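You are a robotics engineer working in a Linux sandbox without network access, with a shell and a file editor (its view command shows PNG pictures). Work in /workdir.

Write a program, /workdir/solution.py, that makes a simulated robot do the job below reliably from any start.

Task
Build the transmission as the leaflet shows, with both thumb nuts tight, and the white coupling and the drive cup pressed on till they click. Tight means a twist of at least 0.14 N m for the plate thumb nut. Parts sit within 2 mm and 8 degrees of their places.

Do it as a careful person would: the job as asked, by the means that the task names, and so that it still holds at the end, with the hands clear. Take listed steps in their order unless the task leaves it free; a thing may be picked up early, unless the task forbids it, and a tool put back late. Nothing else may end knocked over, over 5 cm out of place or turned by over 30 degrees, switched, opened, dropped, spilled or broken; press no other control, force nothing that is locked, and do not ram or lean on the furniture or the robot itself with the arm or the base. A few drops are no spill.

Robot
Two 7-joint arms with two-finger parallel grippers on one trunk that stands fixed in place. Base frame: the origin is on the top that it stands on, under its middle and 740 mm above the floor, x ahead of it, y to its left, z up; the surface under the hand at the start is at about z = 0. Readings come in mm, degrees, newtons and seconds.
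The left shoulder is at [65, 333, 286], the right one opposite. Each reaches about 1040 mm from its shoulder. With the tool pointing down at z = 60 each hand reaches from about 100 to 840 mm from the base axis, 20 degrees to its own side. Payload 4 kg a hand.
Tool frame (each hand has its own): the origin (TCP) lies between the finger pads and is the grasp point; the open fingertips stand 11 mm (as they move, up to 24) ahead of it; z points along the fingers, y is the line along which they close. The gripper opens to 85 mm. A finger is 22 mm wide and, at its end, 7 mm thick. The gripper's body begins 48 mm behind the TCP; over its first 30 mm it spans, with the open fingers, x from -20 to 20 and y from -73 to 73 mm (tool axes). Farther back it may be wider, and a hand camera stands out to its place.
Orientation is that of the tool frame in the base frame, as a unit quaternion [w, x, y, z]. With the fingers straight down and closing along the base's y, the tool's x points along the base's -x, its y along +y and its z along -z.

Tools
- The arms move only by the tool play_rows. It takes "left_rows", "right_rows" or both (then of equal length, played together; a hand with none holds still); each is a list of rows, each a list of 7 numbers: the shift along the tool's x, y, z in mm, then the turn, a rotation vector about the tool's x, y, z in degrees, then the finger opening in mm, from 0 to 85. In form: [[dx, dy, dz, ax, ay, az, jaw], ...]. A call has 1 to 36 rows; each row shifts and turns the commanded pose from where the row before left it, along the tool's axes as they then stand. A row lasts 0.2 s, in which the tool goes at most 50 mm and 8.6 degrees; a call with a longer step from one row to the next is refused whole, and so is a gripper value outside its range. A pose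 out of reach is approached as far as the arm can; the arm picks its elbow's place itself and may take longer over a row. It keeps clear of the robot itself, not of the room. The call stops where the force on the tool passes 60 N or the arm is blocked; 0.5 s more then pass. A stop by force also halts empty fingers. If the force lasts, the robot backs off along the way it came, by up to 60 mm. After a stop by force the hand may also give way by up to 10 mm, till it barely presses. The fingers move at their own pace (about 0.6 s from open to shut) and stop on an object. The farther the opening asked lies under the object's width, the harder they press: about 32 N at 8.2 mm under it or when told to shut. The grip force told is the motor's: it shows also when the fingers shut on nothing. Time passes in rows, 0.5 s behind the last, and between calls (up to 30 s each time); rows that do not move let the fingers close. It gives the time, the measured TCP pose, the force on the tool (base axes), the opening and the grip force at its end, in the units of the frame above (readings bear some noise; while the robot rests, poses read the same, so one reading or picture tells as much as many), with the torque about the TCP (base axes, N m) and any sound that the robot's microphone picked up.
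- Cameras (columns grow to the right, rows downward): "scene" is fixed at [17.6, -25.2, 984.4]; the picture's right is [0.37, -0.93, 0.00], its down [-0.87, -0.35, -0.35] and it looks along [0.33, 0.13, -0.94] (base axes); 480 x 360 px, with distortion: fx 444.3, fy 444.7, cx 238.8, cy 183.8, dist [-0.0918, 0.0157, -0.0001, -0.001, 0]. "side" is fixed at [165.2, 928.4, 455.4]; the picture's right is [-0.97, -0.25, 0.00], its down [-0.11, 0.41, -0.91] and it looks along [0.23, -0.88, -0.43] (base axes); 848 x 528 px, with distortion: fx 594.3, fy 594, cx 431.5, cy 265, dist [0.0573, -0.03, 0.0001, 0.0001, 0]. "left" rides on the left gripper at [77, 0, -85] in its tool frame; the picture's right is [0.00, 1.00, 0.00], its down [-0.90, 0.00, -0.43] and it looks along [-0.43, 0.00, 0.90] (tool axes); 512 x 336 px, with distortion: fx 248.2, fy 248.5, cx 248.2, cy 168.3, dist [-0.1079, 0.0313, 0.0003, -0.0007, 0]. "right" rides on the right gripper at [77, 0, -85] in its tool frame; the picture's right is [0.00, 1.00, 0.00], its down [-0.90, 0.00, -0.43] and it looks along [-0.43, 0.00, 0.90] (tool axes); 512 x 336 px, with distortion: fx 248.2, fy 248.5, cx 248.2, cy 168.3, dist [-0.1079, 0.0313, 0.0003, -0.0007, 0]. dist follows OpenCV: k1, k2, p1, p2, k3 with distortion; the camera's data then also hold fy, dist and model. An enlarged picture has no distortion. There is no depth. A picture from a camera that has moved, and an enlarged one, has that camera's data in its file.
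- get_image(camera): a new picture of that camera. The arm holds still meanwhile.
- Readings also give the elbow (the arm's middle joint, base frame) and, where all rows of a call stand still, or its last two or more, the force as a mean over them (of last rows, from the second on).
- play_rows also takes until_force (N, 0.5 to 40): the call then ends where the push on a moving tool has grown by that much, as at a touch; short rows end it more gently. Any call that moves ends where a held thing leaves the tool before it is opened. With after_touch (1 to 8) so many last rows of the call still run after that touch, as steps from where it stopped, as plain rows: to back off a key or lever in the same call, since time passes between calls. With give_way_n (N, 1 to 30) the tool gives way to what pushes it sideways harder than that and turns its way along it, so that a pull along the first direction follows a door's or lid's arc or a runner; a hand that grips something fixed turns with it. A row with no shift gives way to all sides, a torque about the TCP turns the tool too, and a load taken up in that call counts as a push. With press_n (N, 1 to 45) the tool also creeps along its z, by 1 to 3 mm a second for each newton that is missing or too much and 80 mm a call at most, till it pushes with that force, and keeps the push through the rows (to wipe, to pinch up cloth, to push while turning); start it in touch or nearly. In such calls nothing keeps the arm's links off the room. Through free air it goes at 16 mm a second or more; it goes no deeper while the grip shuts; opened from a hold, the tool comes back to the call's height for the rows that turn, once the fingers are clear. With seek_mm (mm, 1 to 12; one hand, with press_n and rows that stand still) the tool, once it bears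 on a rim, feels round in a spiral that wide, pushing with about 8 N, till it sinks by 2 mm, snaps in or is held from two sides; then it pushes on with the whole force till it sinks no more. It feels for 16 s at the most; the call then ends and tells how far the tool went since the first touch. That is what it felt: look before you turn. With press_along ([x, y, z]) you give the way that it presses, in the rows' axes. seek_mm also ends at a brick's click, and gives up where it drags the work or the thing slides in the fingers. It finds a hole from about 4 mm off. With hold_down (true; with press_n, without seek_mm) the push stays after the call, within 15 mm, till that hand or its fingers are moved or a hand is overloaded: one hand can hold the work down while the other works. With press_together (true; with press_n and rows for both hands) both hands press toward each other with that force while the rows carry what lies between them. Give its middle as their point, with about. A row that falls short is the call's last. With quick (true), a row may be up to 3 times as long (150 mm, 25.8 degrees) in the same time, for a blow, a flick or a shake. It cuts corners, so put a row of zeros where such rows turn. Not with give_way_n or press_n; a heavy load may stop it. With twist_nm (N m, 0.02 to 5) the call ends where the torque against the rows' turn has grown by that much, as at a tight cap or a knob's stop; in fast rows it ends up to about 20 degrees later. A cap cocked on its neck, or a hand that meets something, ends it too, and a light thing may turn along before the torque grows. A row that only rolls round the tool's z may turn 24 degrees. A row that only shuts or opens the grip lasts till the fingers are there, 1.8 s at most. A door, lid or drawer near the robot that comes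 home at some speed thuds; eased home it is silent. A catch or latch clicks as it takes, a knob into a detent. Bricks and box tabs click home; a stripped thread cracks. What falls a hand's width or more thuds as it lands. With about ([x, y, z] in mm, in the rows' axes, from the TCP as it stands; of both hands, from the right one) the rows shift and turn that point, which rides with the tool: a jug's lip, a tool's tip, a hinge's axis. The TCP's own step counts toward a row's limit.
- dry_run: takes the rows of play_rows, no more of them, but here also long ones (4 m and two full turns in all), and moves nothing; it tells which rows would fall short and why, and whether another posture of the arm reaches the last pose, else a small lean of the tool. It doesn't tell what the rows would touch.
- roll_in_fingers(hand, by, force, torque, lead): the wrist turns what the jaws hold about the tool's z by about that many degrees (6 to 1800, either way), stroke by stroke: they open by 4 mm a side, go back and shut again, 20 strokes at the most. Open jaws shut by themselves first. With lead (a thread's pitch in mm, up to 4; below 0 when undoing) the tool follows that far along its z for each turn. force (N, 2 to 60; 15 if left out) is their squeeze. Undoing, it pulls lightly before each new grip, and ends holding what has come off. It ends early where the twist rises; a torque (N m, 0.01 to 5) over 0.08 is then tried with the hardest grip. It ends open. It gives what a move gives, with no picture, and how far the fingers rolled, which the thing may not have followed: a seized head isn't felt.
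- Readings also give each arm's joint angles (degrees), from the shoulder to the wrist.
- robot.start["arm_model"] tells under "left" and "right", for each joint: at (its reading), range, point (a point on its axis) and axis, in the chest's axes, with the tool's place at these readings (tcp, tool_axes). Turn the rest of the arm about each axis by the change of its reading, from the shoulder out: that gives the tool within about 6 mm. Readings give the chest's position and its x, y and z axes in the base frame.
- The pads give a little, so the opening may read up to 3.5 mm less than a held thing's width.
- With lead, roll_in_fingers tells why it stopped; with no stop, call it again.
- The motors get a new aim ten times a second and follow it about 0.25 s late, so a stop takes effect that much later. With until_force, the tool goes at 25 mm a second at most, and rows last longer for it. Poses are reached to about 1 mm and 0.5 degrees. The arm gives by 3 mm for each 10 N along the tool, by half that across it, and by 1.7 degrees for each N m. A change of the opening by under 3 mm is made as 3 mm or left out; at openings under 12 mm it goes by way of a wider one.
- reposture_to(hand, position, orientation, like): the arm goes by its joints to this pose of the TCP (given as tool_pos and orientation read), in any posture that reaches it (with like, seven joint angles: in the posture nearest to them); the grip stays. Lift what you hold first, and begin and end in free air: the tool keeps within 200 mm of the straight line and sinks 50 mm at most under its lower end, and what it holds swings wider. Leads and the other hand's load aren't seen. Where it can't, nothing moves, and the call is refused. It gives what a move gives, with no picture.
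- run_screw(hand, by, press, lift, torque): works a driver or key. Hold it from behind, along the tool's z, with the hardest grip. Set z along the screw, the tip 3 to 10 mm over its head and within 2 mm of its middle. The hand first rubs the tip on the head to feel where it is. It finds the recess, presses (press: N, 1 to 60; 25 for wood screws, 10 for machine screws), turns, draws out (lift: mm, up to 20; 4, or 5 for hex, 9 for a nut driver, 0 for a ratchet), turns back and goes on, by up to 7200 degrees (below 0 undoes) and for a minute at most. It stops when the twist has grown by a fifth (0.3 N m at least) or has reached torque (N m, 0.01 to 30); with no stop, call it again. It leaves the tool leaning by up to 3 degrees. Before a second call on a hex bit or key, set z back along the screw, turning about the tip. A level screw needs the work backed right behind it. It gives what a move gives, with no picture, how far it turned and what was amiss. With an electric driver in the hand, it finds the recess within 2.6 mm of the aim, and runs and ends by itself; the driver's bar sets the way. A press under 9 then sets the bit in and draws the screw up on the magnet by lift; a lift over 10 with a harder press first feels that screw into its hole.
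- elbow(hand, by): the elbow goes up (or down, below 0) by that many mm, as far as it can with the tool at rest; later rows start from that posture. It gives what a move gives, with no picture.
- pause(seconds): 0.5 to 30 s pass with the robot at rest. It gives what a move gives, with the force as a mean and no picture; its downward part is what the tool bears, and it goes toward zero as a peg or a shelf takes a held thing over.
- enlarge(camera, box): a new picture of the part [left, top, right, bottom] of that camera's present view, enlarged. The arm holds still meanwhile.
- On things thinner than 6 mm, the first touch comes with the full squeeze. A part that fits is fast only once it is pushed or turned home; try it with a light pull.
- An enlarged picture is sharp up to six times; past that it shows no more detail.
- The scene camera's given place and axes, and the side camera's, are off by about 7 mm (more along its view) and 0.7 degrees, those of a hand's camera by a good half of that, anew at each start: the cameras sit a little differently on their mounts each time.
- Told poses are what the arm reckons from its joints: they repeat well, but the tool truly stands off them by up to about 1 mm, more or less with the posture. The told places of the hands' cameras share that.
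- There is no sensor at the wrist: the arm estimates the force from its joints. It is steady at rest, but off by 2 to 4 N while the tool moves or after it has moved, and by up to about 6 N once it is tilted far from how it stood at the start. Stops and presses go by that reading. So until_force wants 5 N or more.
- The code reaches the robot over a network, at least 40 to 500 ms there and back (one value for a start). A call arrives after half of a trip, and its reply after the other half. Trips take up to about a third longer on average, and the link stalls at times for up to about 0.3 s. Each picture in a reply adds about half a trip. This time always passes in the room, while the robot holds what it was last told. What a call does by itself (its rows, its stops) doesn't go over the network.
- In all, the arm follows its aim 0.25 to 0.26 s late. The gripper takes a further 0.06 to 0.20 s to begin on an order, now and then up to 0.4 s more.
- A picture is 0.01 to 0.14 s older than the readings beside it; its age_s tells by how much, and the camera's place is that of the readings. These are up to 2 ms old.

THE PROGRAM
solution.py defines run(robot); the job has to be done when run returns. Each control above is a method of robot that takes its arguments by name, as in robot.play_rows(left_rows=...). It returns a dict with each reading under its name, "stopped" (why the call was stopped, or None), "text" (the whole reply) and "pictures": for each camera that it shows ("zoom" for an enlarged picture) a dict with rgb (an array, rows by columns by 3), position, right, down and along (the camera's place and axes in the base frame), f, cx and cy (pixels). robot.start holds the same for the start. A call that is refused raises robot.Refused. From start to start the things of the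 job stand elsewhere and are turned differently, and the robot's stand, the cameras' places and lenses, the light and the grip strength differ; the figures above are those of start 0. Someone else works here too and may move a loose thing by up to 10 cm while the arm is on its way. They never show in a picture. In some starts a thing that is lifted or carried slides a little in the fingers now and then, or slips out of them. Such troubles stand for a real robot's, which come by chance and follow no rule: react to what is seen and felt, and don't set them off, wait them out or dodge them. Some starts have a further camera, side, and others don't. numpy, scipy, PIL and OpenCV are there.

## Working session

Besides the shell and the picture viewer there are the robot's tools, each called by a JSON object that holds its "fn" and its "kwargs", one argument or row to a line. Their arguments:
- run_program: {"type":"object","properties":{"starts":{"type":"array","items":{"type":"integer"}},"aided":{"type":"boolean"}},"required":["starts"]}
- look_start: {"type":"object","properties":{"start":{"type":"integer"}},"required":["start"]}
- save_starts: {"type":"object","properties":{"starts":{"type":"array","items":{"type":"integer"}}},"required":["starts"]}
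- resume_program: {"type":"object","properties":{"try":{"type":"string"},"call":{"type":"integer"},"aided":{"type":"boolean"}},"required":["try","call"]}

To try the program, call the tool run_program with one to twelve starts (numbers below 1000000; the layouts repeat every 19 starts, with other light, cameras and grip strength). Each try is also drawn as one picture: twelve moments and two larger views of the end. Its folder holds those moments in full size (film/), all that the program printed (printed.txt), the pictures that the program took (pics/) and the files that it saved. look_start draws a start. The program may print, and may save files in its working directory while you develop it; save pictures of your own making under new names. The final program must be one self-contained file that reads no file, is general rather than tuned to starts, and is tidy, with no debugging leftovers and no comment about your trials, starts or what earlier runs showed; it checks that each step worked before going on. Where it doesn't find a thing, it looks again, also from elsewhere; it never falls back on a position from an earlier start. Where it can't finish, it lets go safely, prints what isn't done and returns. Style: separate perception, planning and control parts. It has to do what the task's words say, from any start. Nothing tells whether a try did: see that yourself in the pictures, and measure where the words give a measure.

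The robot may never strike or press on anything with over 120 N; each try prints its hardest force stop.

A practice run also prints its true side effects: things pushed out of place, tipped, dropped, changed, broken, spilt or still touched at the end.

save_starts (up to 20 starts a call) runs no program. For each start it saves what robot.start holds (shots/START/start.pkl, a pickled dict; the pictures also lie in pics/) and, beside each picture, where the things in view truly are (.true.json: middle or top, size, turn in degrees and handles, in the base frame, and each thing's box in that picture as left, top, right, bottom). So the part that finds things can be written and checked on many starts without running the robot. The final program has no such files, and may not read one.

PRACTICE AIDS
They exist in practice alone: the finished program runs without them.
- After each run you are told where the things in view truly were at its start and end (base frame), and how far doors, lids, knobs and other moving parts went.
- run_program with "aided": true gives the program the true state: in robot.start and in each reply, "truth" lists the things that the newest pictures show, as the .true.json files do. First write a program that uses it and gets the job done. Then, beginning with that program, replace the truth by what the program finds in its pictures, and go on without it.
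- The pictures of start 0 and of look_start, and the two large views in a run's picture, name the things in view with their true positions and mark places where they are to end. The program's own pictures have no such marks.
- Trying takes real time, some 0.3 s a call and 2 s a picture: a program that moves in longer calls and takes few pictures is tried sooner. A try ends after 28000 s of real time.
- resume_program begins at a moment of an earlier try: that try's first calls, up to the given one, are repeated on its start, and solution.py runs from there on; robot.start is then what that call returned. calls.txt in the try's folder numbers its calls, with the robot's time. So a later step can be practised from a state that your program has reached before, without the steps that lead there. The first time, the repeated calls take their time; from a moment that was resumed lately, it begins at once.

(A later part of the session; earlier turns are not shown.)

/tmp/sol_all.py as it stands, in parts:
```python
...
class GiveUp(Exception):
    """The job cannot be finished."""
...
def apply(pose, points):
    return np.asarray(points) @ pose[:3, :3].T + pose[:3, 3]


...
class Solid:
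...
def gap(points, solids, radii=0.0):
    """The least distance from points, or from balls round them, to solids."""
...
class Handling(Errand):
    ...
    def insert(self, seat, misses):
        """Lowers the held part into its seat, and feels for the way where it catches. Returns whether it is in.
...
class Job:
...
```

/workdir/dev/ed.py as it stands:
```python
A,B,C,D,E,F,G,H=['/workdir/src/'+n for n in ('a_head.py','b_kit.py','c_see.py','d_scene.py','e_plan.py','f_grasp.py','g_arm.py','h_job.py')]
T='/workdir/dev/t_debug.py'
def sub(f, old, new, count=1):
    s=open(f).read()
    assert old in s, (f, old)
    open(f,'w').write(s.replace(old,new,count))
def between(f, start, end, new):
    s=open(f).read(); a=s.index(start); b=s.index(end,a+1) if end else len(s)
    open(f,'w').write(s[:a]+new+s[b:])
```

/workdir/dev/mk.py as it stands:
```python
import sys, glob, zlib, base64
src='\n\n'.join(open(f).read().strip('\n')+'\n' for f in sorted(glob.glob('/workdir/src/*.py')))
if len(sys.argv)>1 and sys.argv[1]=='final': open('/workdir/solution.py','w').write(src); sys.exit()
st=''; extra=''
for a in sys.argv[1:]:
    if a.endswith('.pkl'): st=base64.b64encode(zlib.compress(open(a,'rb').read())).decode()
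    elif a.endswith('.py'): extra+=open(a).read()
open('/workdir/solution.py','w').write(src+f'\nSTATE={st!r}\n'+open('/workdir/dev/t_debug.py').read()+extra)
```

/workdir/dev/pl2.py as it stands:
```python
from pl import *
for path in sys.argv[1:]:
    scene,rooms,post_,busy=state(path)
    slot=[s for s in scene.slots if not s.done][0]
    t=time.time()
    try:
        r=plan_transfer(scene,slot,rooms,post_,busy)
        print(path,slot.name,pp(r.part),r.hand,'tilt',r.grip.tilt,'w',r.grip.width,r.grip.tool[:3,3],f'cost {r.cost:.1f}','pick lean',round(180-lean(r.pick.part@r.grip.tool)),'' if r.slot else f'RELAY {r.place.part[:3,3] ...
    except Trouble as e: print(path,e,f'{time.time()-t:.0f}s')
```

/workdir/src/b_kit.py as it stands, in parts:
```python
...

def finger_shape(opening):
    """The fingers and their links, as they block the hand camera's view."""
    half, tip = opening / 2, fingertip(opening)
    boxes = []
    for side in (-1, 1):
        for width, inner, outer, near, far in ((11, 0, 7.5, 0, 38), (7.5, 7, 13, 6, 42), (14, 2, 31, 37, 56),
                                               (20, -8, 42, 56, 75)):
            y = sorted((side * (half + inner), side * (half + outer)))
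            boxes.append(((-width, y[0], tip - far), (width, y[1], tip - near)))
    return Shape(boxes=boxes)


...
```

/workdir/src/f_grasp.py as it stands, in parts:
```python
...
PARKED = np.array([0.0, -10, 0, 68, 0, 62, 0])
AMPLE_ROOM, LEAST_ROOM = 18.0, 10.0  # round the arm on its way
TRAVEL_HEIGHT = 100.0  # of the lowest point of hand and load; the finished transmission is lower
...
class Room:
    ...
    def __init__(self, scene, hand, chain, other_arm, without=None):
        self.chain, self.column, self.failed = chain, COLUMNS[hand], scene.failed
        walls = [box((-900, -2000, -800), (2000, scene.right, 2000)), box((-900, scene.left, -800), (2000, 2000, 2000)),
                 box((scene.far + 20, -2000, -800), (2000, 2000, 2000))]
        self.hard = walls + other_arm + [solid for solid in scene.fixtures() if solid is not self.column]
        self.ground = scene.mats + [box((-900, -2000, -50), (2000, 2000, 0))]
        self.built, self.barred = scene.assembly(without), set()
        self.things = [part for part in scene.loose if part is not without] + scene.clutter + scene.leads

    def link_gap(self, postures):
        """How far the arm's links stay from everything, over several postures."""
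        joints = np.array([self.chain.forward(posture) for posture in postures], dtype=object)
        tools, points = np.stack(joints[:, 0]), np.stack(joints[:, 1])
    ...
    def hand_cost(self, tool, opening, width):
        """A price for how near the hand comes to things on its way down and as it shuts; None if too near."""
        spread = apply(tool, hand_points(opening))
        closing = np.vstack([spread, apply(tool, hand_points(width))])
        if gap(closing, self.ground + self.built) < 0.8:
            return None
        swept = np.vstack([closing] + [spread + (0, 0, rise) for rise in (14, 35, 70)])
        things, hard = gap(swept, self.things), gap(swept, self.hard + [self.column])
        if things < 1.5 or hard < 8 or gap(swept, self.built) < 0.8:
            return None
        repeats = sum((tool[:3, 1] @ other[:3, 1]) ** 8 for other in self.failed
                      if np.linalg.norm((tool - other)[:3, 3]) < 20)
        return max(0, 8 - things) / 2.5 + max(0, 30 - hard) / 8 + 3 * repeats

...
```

```bash
cd /workdir/dev; cat > /tmp/e4.py <<'E'
import sys; sys.path.insert(0,'/workdir/dev')
from ed import *
sub(F,'''        self.things = [part for part in scene.loose if part is not without] + scene.clutter + scene.leads
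''','''        self.things = [part for part in scene.loose if part is not without] + scene.clutter + scene.leads
        self.pins = np.array([apply(solid.pose, (x, y, z)) for solid in self.built + self.things
                              for x, y, radius, z0, z1 in solid.shape.cylinders if radius < PIN_RADIUS
                              for z in (z0 + radius, z1 - radius)])
''')
sub(F,'''        swept = np.vstack([closing] + [spread''','''        if gap(self.pins, [Solid(finger_shape(jaw), tool) for jaw in (opening, width)]) < PIN_RADIUS:
            return None
        swept = np.vstack([closing] + [spread''')
sub(F,'''AMPLE_ROOM, LEAST_ROOM =''','''PIN_RADIUS = 3.8  # studs and shafts are so thin that they would pass between the points of the hand
AMPLE_ROOM, LEAST_ROOM =''')
sub(B,'''def finger_shape(opening):''','''@cache
def finger_shape(opening):''')
E
python3 /tmp/e4.py; cd /workdir; grep -c REFUSED runs/021_start10[012]/printed.txt; grep REFUSED runs/021_start10[012]/printed.txt | cut -c1-120; cd dev; export OMP_NUM_THREADS=1 OPENBLAS_NUM_THREADS=1; ls ../runs/021_start107/state*| xargs -n30 basename -a | tr '\n' ' '; python3 pl2.py $(ls ../runs/021_start107/state*.pkl | sed 's/..\/runs\///; s/.pkl//') 2>&1 | cut -c1-200 | tr -s ' ' | head -30; tail -18 /tmp/r2.txt | cut -c1-150
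```

```text
runs/021_start100/printed.txt:0
runs/021_start101/printed.txt:0
runs/021_start102/printed.txt:0
state0073.pkl state0135.pkl state0180.pkl state0210.pkl state0239.pkl state0271.pkl state0302.pkl state0331.pkl state0360.pkl state0389.pkl state0418.pkl state0447.pkl state0476.pkl state0505.pkl state0532.pkl state0551.pkl state0561.pkl state0598.pkl state0616.pkl state0641.pkl state0656.pkl state0688.pkl 021_start107/state0073 lower motor bearing bearing [246. 111.8 17.4] L0 s0.53 left tilt 0 w 22 [-0. 0. 26.88] cost 2.6 pick lean 0 12s
021_start107/state0135 lower motor bearing bearing [244.8 113.1 17.5] L0 s0.00 left tilt 0 w 22 [-0. 0. 26.88] cost 2.7 pick lean 0 13s
021_start107/state0180 lower idler bearing bearing [192.8 224.1 17.7] L0 s0.73 right tilt 0 w 22 [-0. 0. 26.88] cost 2.4 pick lean 0 7s
021_start107/state0210 lower axle bearing bearing [244.7 224. 17.7] L0 s0.72 right tilt 0 w 22 [-0. 0. 26.88] cost 0.9 pick lean 0 2s
021_start107/state0239 small gear small gear [488.1 269.3 28.2] L0 s0.58 left tilt 0 w 7.5 [-0. 0. 64.26] cost 1.5 pick lean 0 1s
021_start107/state0271 idler gear idler gear [ 45.1 226.9 23.9] L0 s0.64 right tilt -15 w 7.5 [-6.28 0. 60.43] cost 7.3 pick lean 15 27s
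021_start107/state0302 large gear large gear [464. 202.1 28.3] L0 s0.58 right tilt 0 w 7.5 [-0. 0. 64.26] cost 2.4 pick lean 0 4s
021_start107/state0331 sleeve at the motor end sleeve [158.4 128.1 22.5] L0 s0.45 right tilt 0 w 15.5 [-0. 0. 41.27] cost 0.2 pick lean 0 2s
021_start107/state0360 sleeve at the axle end sleeve [145.9 -19.1 15.1] L0 s0.70 right tilt -5 w 15.5 [-2.12 0. 41.18] cost 1.5 pick lean 5 4s
021_start107/state0389 upper plate upper plate [ 337.3 -291.3 18.7] L0 s0.87 right tilt 0 w 56 [-0. 0. 19.9] cost 2.9 pick lean 0 0s
021_start107/state0418 upper motor bearing bearing [194.3 168. 17.3] L0 s0.51 right tilt 0 w 22 [-0. 0. 26.88] cost 0.9 pick lean 0 3s
021_start107/state0447 upper idler bearing bearing [246.2 167.9 17.4] L0 s0.49 right tilt 0 w 22 [-0. 0. 26.88] cost 0.9 pick lean 0 3s
021_start107/state0476 upper axle bearing bearing [192.8 113. 16.8] L0 s0.69 right tilt 0 w 22 [-0. 0. 26.88] cost 0.9 pick lean 0 4s
021_start107/state0505 thumb nut at the motor end thumb nut [ 122.6 -143.8 6.2] L0 s0.58 left tilt 0 w 20 [-0. 0. 29.16] cost 1.5 pick lean 0 2s
021_start107/state0532 thumb nut at the motor end thumb nut [ 184.1 -274.5 13.2] L0 s0.72 left tilt -5 w 20 [-2.11 0. 29.07] cost 2.3 pick lean 5 RELAY [ 200. -160. 6.] L0 26s
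021_start107/state0551 thumb nut at the axle end thumb nut [ 184.1 -274.5 13.2] L0 s0.72 left tilt -5 w 20 [-2.11 0. 29.07] cost 2.3 pick lean 5 2s
021_start107/state0561 no thumb nut is in sight 0s
021_start107/state0598 no thumb nut is in sight 0s
021_start107/state0616 drive cup drive cup [ 258.7 -330. 17.5] L0 s0.58 left tilt 0 w 18 [-0. 0. 33.22] cost 0.0 pick lean 0 1s
021_start107/state0641 no drive cup is in sight 0s
021_start107/state0656 coupling coupling [ 465.1 -323.3 6.9] L0 s0.53 right tilt -15 w 16 [-6.28 0. 27.94] cost 7.4 pick lean 15 9s
021_start107/state0688 no coupling is in sight 0s
start106/d116 126s miss [] bearing [316.6 -38.8 67.8] L0 s0.53
 was [] new bearing [317. -39. 68.] L0 s0.53 ;
start106/d129 49s miss [] bearing [338.2 -44.6 63.6] L2 s0.67
 was [] new bearing [338. -45. 64.] L2 s0.67 ;
start107/d022 5s miss [] 
 was [] new
start107/d131 2s miss [] thumb nut [ 230.1 -292.2 13.4] L0 s0.71
 was [] new thumb nut [ 230. -292. 13.] L0 s0.71 ;
start108/d087 1s miss [] bearing [243.9 376.3 17.9] L0 s0.71
 was [] new bearing [244. 376. 18.] L0 s0.71 ;
start108/d098 1s miss [] bearing [247.2 377.6 17.8] L0 s0.74
 was [] new bearing [247. 378. 18.] L0 s0.74 ;
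start109/d138 1s miss [] coupling [ 204.7 -418.6 14. ] L0 s0.56
 was [] new coupling [ 205. -419. 14.] L0 s0.56 ;
start110/d056 5s miss [] large gear [127.4 168.2 24.9] L36 s0.57
 was [] new large gear [127. 168. 25.] L36 s0.57 ;
start110/d094 28s miss [] bearing [315.4 -22.5 66.9] L2 s0.68
 was [] new bearing [315. -23. 67.] L2 s0.68 ;
```

```bash
cd /workdir; cat /tmp/stop.py; cat > /tmp/stop.py <<'E'

STOP = 'thumb nut at the motor end'
_step2 = Job.step
def step2(self, slot):
    if slot.name == STOP: raise GiveUp('test over')
    return _step2(self, slot)
Job.step = step2
E
python3 dev/mk.py runs/021_start100/state0454.pkl /tmp/stop.py; sed -n 452,455p runs/021_start100/calls.txt | cut -c1-150
```

```text
_step2 = Job.step
def step2(self, slot):
    if slot.name == STOP: raise GiveUp('test over')
    return _step2(self, slot)
Job.step = step2
STOP = 'upper motor bearing'
452 752.2 s enlarge
453 753.4 s play_rows
454 754.3 s play_rows
455 755.8 s play_rows
```

{"fn": "resume_program", "kwargs": {
  "try": "021_start100",
  "call": 454,
  "aided": true
}}

```text
start 100: the program ran to its end; ended at 3392 s after 1237 calls; force stops 0; side effects: none; picture: runs/022_start100/film.png
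truly, at the start (base frame, mm): transmission base middle [320.0, -11.0, 35.0], turned -87.0 degrees; sealed bearing middle [277.0, 277.0, 18.0], turned -87.0 degrees; sealed bearing middle [280.0, 221.0, 18.0], turned -87.0 degrees; sealed bearing middle [283.0, 165.0, 18.0], turned -87.0 degrees; sealed bearing middle [225.0, 275.0, 18.0], turned -87.0 degrees; sealed bearing middle [228.0, 219.0, 18.0], turned -87.0 degrees; sealed bearing middle [231.0, 163.0, 18.0], turned -87.0 degrees; small gear middle [138.0, 287.0, 11.0], turned -87.0 degrees; idler gear middle [403.0, 320.0, 31.0], turned 97.0 degrees; large gear middle [198.0, -86.0, 28.0], turned -44.0 degrees; pillar sleeve middle [493.0, 308.0, 16.0], turned 83.0 degrees; pillar sleeve middle [203.0, 24.0, 16.0], turned -48.0 degrees; upper plate middle [398.0, -251.0, 19.0], turned -90.0 degrees; plate thumb nut middle [434.0, 33.0, 7.0], turned 152.0 degrees; plate thumb nut middle [241.0, -309.0, 14.0], turned 70.0 degrees; motor coupling middle [99.0, -261.0, 8.0], turned -21.0 degrees
truly, at the end (base frame, mm): transmission base middle [320.0, -11.0, 35.0], turned -87.0 degrees; sealed bearing middle [369.0, -21.0, 11.0], turned -85.0 degrees; sealed bearing middle [243.0, 61.0, 4.0], turned 76.0 degrees; sealed bearing middle [317.0, 27.0, 24.0], turned -102.0 degrees; sealed bearing middle [321.0, -40.0, 24.0], turned -119.0 degrees; sealed bearing middle [320.0, 0.0, 24.0], turned -104.0 degrees; sealed bearing middle [313.0, 27.0, 70.0], turned -91.0 degrees; small gear middle [319.0, 27.0, 46.0], turned -90.0 degrees; idler gear middle [320.0, 0.0, 42.0], turned 53.0 degrees; large gear middle [321.0, -40.0, 46.0], turned -29.0 degrees; pillar sleeve middle [316.0, 63.0, 40.0], turned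 55.0 degrees; pillar sleeve middle [323.0, -85.0, 40.0], turned -18.0 degrees; upper plate middle [320.0, -12.0, 59.0], turned -87.0 degrees; plate thumb nut middle [434.0, 33.0, 7.0], turned 152.0 degrees; plate thumb nut middle [241.0, -309.0, 14.0], turned 70.0 degrees; motor coupling middle [99.0, -261.0, 8.0], turned -21.0 degrees
                                                                                                                                                                                                                                                                                                                                                                                                                                                                                                                                                                                                                                                                                                                                                                                                                                                                                                                                                                                                                                                                                                                                                                                                                                                                                                                                                                                                                                                                                                                                                                                                                                                                                                                                                                                                                                                                                                                                                                                                                               
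TROUBLES 16 ['495:upper motor bearing:the right arm was stopped: stopped in row 4 (right hand): the held thi', '646:upper motor bearing:the bearing is no longer where it was', '712:upper motor bearing:the bearing does not go in', '915:upper motor bearing:the bearing is no longer where it was', '998:upper motor bearing:the bearing does not go in', "1069:upper motor bearing:the bearing can't be gripped where it seems to lie", '1181:upper motor bearing:the bearing is out of reach', '1242:upper motor bearing:the bearing does not go in'] cpu 1419
```

```bash
cd /workdir/runs; cut -c1-200 022_start100/printed.txt | grep -v '^ *$' | grep -v "TROUBLES\|base d\|seat d\|hand d" | sed 's/truth\[sealed bearing/T[/; s/hd [-0-9.]*//' | tr -s ' ' | head -95
```

```text
[470 t776] over d002 33.0s 12 views; missing [] new bearing [244. -38. 4.] L0 s0.68 T;
[476 t825] again bearing d003 1.1s [372.9 -21.84 10.93] lean 88.5 moved [-0.89 0.06 0.56] s0.44 T[ d[ 0.42 -1.2 0.03] tilt90]
[476 t825] PLAN upper motor bearing 2.5s right from [230.31 162.51 17.07] lean 0 tilt 0 w 22 open 38 cost 0.9 
[481 t834] again bearing d004 0.1s [231.76 161.45 14.16] lean 0.0 moved [ 1.46 -1.06 0.59] s0.87 T[ d[ 0.76 -1.55 -0.34] tilt0]
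[484 t837] there True [231.72 161.43 14.05] 0.84/0.86 d005
[494 t850] .. play_rows stopped in row 4 (right hand): the held thing left the tool; the commanded pose is now the
upper motor bearing: the right arm was stopped: stopped in row 4 (right hand): the held thing left the tool; the commanded pose is now the measured one
[511 t874] over d009 36.0s 12 views; missing ['bearing'] new 
[554 t940] over d011 71.7s 32 views; missing ['bearing'] new 
[560 t989] again bearing d012 2.6s None
[566 t1012] again bearing d013 2.4s None
[572 t1061] again bearing d014 2.6s None
[578 t1084] again bearing d015 1.7s [505.55 32.48 13.66] lean 91.9 moved [ 6.91 5.04 -5.98] s0.23 
[596 t1118] over d016 6.3s 12 views; missing ['bearing'] new 
[612 t1155] over d017 13.3s 12 views; missing ['bearing'] new 
[618 t1199] again bearing d018 1.7s None
[634 t1222] over d020 17.7s 12 views; missing ['bearing'] new bearing [255. -42. 18.] L0 s0.51 ;
[640 t1271] again bearing d021 1.2s [ 518.88 -147.79 10.97] lean 86.4 moved [ 3.25 -8.45 -5.8 ] s0.22 
[640 t1271] PLAN upper motor bearing 2.2s right from [255.07 -42.4 17.52] lean 0 tilt 0 w 22 open 38 cost 1.2 
[645 t1282] again bearing d022 1.3s None
upper motor bearing: the bearing is no longer where it was
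[662 t1311] over d024 21.8s 12 views; missing [] new bearing [371. -22. 10.] L95 s0.31 T;
[668 t1352] again bearing d025 1.7s [373.59 -23.27 10.85] lean 94.2 moved [-0.56 -1.69 0.51] s0.28 T[ d[ 1.14 -2.81 -0.41] tilt90]
[668 t1352] PLAN upper motor bearing 1.0s right from [243.84 -37.78 3.59] lean 0 tilt 0 w 22 open 38 cost 1.0 
[673 t1362] again bearing d026 0.1s [243.39 -37.75 0.07] lean 0.0 moved [-0.45 0.03 -0.02] s0.72 T[ d[ 0.39 -1.75 -0.43] tilt0]
[676 t1365] there True [243.4 -37.76 0.04] 0.79/0.86 d027
[691 t1380] touch bearing over 20.7 [0.47 0.67] F [-1.7 -1.2 0.6]
[697 t1386] touch bearing over 20.9 [0.23 0. ] F [-0.2 1.1 0. ]
[703 t1392] touch bearing over 22.2 [-0.21 -0.14] F [0.1 0.8 1.7]
upper motor bearing: the bearing does not go in
[728 t1424] over d038 24.6s 12 views; missing ['bearing'] new 
[771 t1486] over d040 46.4s 32 views; missing ['bearing'] new 
[777 t1535] again bearing d041 1.9s None
[783 t1556] again bearing d042 1.7s None
[789 t1606] again bearing d043 1.3s None
[795 t1627] again bearing d044 1.3s None
[813 t1659] over d045 4.9s 12 views; missing ['bearing'] new 
[819 t1691] again bearing d046 1.3s None
[835 t1714] over d047 9.5s 12 views; missing ['bearing'] new 
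[841 t1751] again bearing d048 1.3s [ 517.32 -176.46 14.01] lean 73.6 moved [ 0.37 4.4 -1.99] s0.32 
[847 t1773] again bearing d049 2.0s None
[863 t1796] over d051 20.6s 12 views; missing ['bearing'] new bearing [255. -43. 18.] L0 s0.36 ;
[869 t1846] again bearing d052 1.7s None
[885 t1870] over d053 9.5s 12 views; missing ['bearing'] new 
[893 t1910] again bearing d054 1.5s None
[909 t1932] over d055 6.5s 12 views; missing ['bearing'] new 
[909 t1932] PLAN upper motor bearing 1.4s left from [254.51 -43.18 17.52] lean 0 tilt 0 w 22 open 38 cost 1.1 
[914 t1953] again bearing d056 1.4s None
upper motor bearing: the bearing is no longer where it was
[931 t1974] over d058 21.2s 12 views; missing ['bearing'] new 
[947 t2019] over d060 22.4s 12 views; missing ['bearing'] new 
[953 t2069] again bearing d061 1.9s [365.52 -21.52 11.11] lean 86.0 moved [ 0.08 0.46 -0.49] s0.24 T[ d[-0.03 -0. 0.35] tilt90]
[953 t2069] PLAN upper motor bearing 0.9s left from [241.92 -37.27 4.09] lean 0 tilt 0 w 22 open 38 cost 0.3 
[958 t2077] again bearing d062 0.1s [241.75 -37.45 0.01] lean 0.0 moved [-0.16 -0.18 -0.58] s0.70 T[ d[-0.25 -0.45 -0.49] tilt0]
[961 t2080] there True [241.78 -37.41 -0.14] 0.72/0.84 d063
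[977 t2099] touch bearing over 20.9 [-0.13 -0.6 ] F [ 1.5 -3. 1.8]
[983 t2104] touch bearing over 21.0 [ 0.16 -0.09] F [ 0.7 -1.2 1.1]
[989 t2109] touch bearing over 20.8 [ 0.18 -0.18] F [ 0.3 -1.9 -0.8]
upper motor bearing: the bearing does not go in
[1014 t2143] over d074 26.1s 12 views; missing ['bearing'] new 
[1057 t2209] over d076 57.2s 32 views; missing ['bearing'] new 
[1063 t2258] again bearing d077 2.0s None
[1069 t2306] again bearing d078 1.3s [513.81 34.05 14.14] lean 87.9 moved [ 8.53 6.51 -9.24] s0.22 
[1069 t2306] NO PLAN upper motor bearing 193.2s
upper motor bearing: the bearing can't be gripped where it seems to lie
[1086 t2359] over d080 26.5s 12 views; missing ['bearing'] new 
[1129 t2422] over d082 50.1s 32 views; missing ['bearing'] new 
[1135 t2470] again bearing d083 1.8s None
[1141 t2519] again bearing d084 1.1s None
[1159 t2553] over d085 4.2s 12 views; missing ['bearing'] new 
[1175 t2586] over d086 8.2s 12 views; missing ['bearing'] new 
[1181 t2620] again bearing d087 1.1s [ 517.56 -179.62 13.65] lean 73.6 moved [ 0.93 -5.75 -2.39] s0.31 
[1181 t2620] NO PLAN upper motor bearing 170.6s
upper motor bearing: the bearing is out of reach
[1198 t2674] over d089 2.8s 12 views; missing [] new 
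[1198 t2674] PLAN upper motor bearing 1.3s right from [243.49 -38.17 3.47] lean 0 tilt 0 w 22 open 38 cost 1.2 
[1203 t2687] again bearing d090 0.1s [243.46 -38.18 0.01] lean 0.1 moved [-0.04 -0.01 0.04] s0.72 T[ d[ 0.45 -1.18 -0.49] tilt0]
[1206 t2690] there True [243.45 -38.15 0.01] 0.77/0.85 d091
[1221 t2708] touch bearing over 21.7 [-0.39 0.09] F [-0.1 -1.6 -0.5]
[1227 t2713] touch bearing over 21.6 [0.48 0.43] F [0.9 0.5 1.4]
[1233 t2718] touch bearing over 21.6 [0.15 0.26] F [-1.3 2.6 0.3]
upper motor bearing: the bearing does not go in
[1258 t2753] over d102 2.8s 12 views; missing [] new 
[1258 t2753] PLAN upper motor bearing 2.4s right from [243.45 -38.73 3.4 ] lean 0 tilt 0 w 22 open 38 cost 2.9 
[1263 t2766] again bearing d103 0.1s [243.37 -38.63 0.11] lean 0.0 moved [-0.09 0.1 0.21] s0.70 T[ d[ 0.36 -1.63 -0.39] tilt0]
[1266 t2769] there True [243.35 -38.64 0.12] 0.76/0.83 d104
[1281 t2785] touch bearing over 21.4 [0.46 0.36] F [-0.9 0.7 1.6]
[1287 t2790] touch bearing over 21.4 [-0.5 0.58] F [-0.2 -0.5 -0.6]
[1293 t2795] touch bearing over 21.1 [-0.16 0.74] F [ 0.6 -1. -0.5]
upper motor bearing: the bearing does not go in
[1318 t2828] over d115 3.0s 12 views; missing [] new 
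[1318 t2828] PLAN upper motor bearing 4.6s right from [243.78 -38.87 3.54] lean 0 tilt 0 w 22 open 38 cost 3.2 
[1323 t2843] again bearing d116 0.1s [243.56 -38.93 -0.03] lean 0.1 moved [-0.23 -0.06 -0.07] s0.72 T[ d[ 0.55 -0.93 -0.53] tilt0]
[1326 t2846] there True [243.54 -38.89 -0.01] 0.75/0.86 d117
[1341 t2866] touch bearing over 21.4 [0.6 0.04] F [-1.9 1.2 -0.7]
```

```bash
cd /workdir; ls; wc -l src/*.py; ls runs | tail -20; ls dev
```

```text
dev
pics
runs
shots
solution.py
src
start0
   223 src/a_head.py
   196 src/b_kit.py
   326 src/c_see.py
   583 src/d_scene.py
    53 src/e_plan.py
   438 src/f_grasp.py
   245 src/g_arm.py
   431 src/h_job.py
  2495 total
020_start58
020_start59
020_start60
020_start61
020_start62
020_start63
020_start64
021_start100
021_start101
021_start102
021_start103
021_start104
021_start105
021_start106
021_start107
021_start108
021_start109
021_start110
021_start111
022_start100
all_scenes.sh
ba.py
cal_test.py
chart.py
col.py
common.py
corr.pkl
crops.py
d2.py
dbg.py
dims.py
ed.py
emp.py
fit0.py
g1.py
g2.py
g3.py
kin0.py
leaf.py
lib0.py
mc.py
mk.py
mont.py
n1_.py
n2_.py
n3_.py
n4_.py
n5_.py
pl.py
pl2.py
plan_test.py
q1.py
reg.py
rp.py
scene_test.py
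show.py
st2.py
stat.py
t1_.py
t2_.py
t3_.py
t_debug.py
t_drop.py
t_survey.py
top.py
x_jit.py
```

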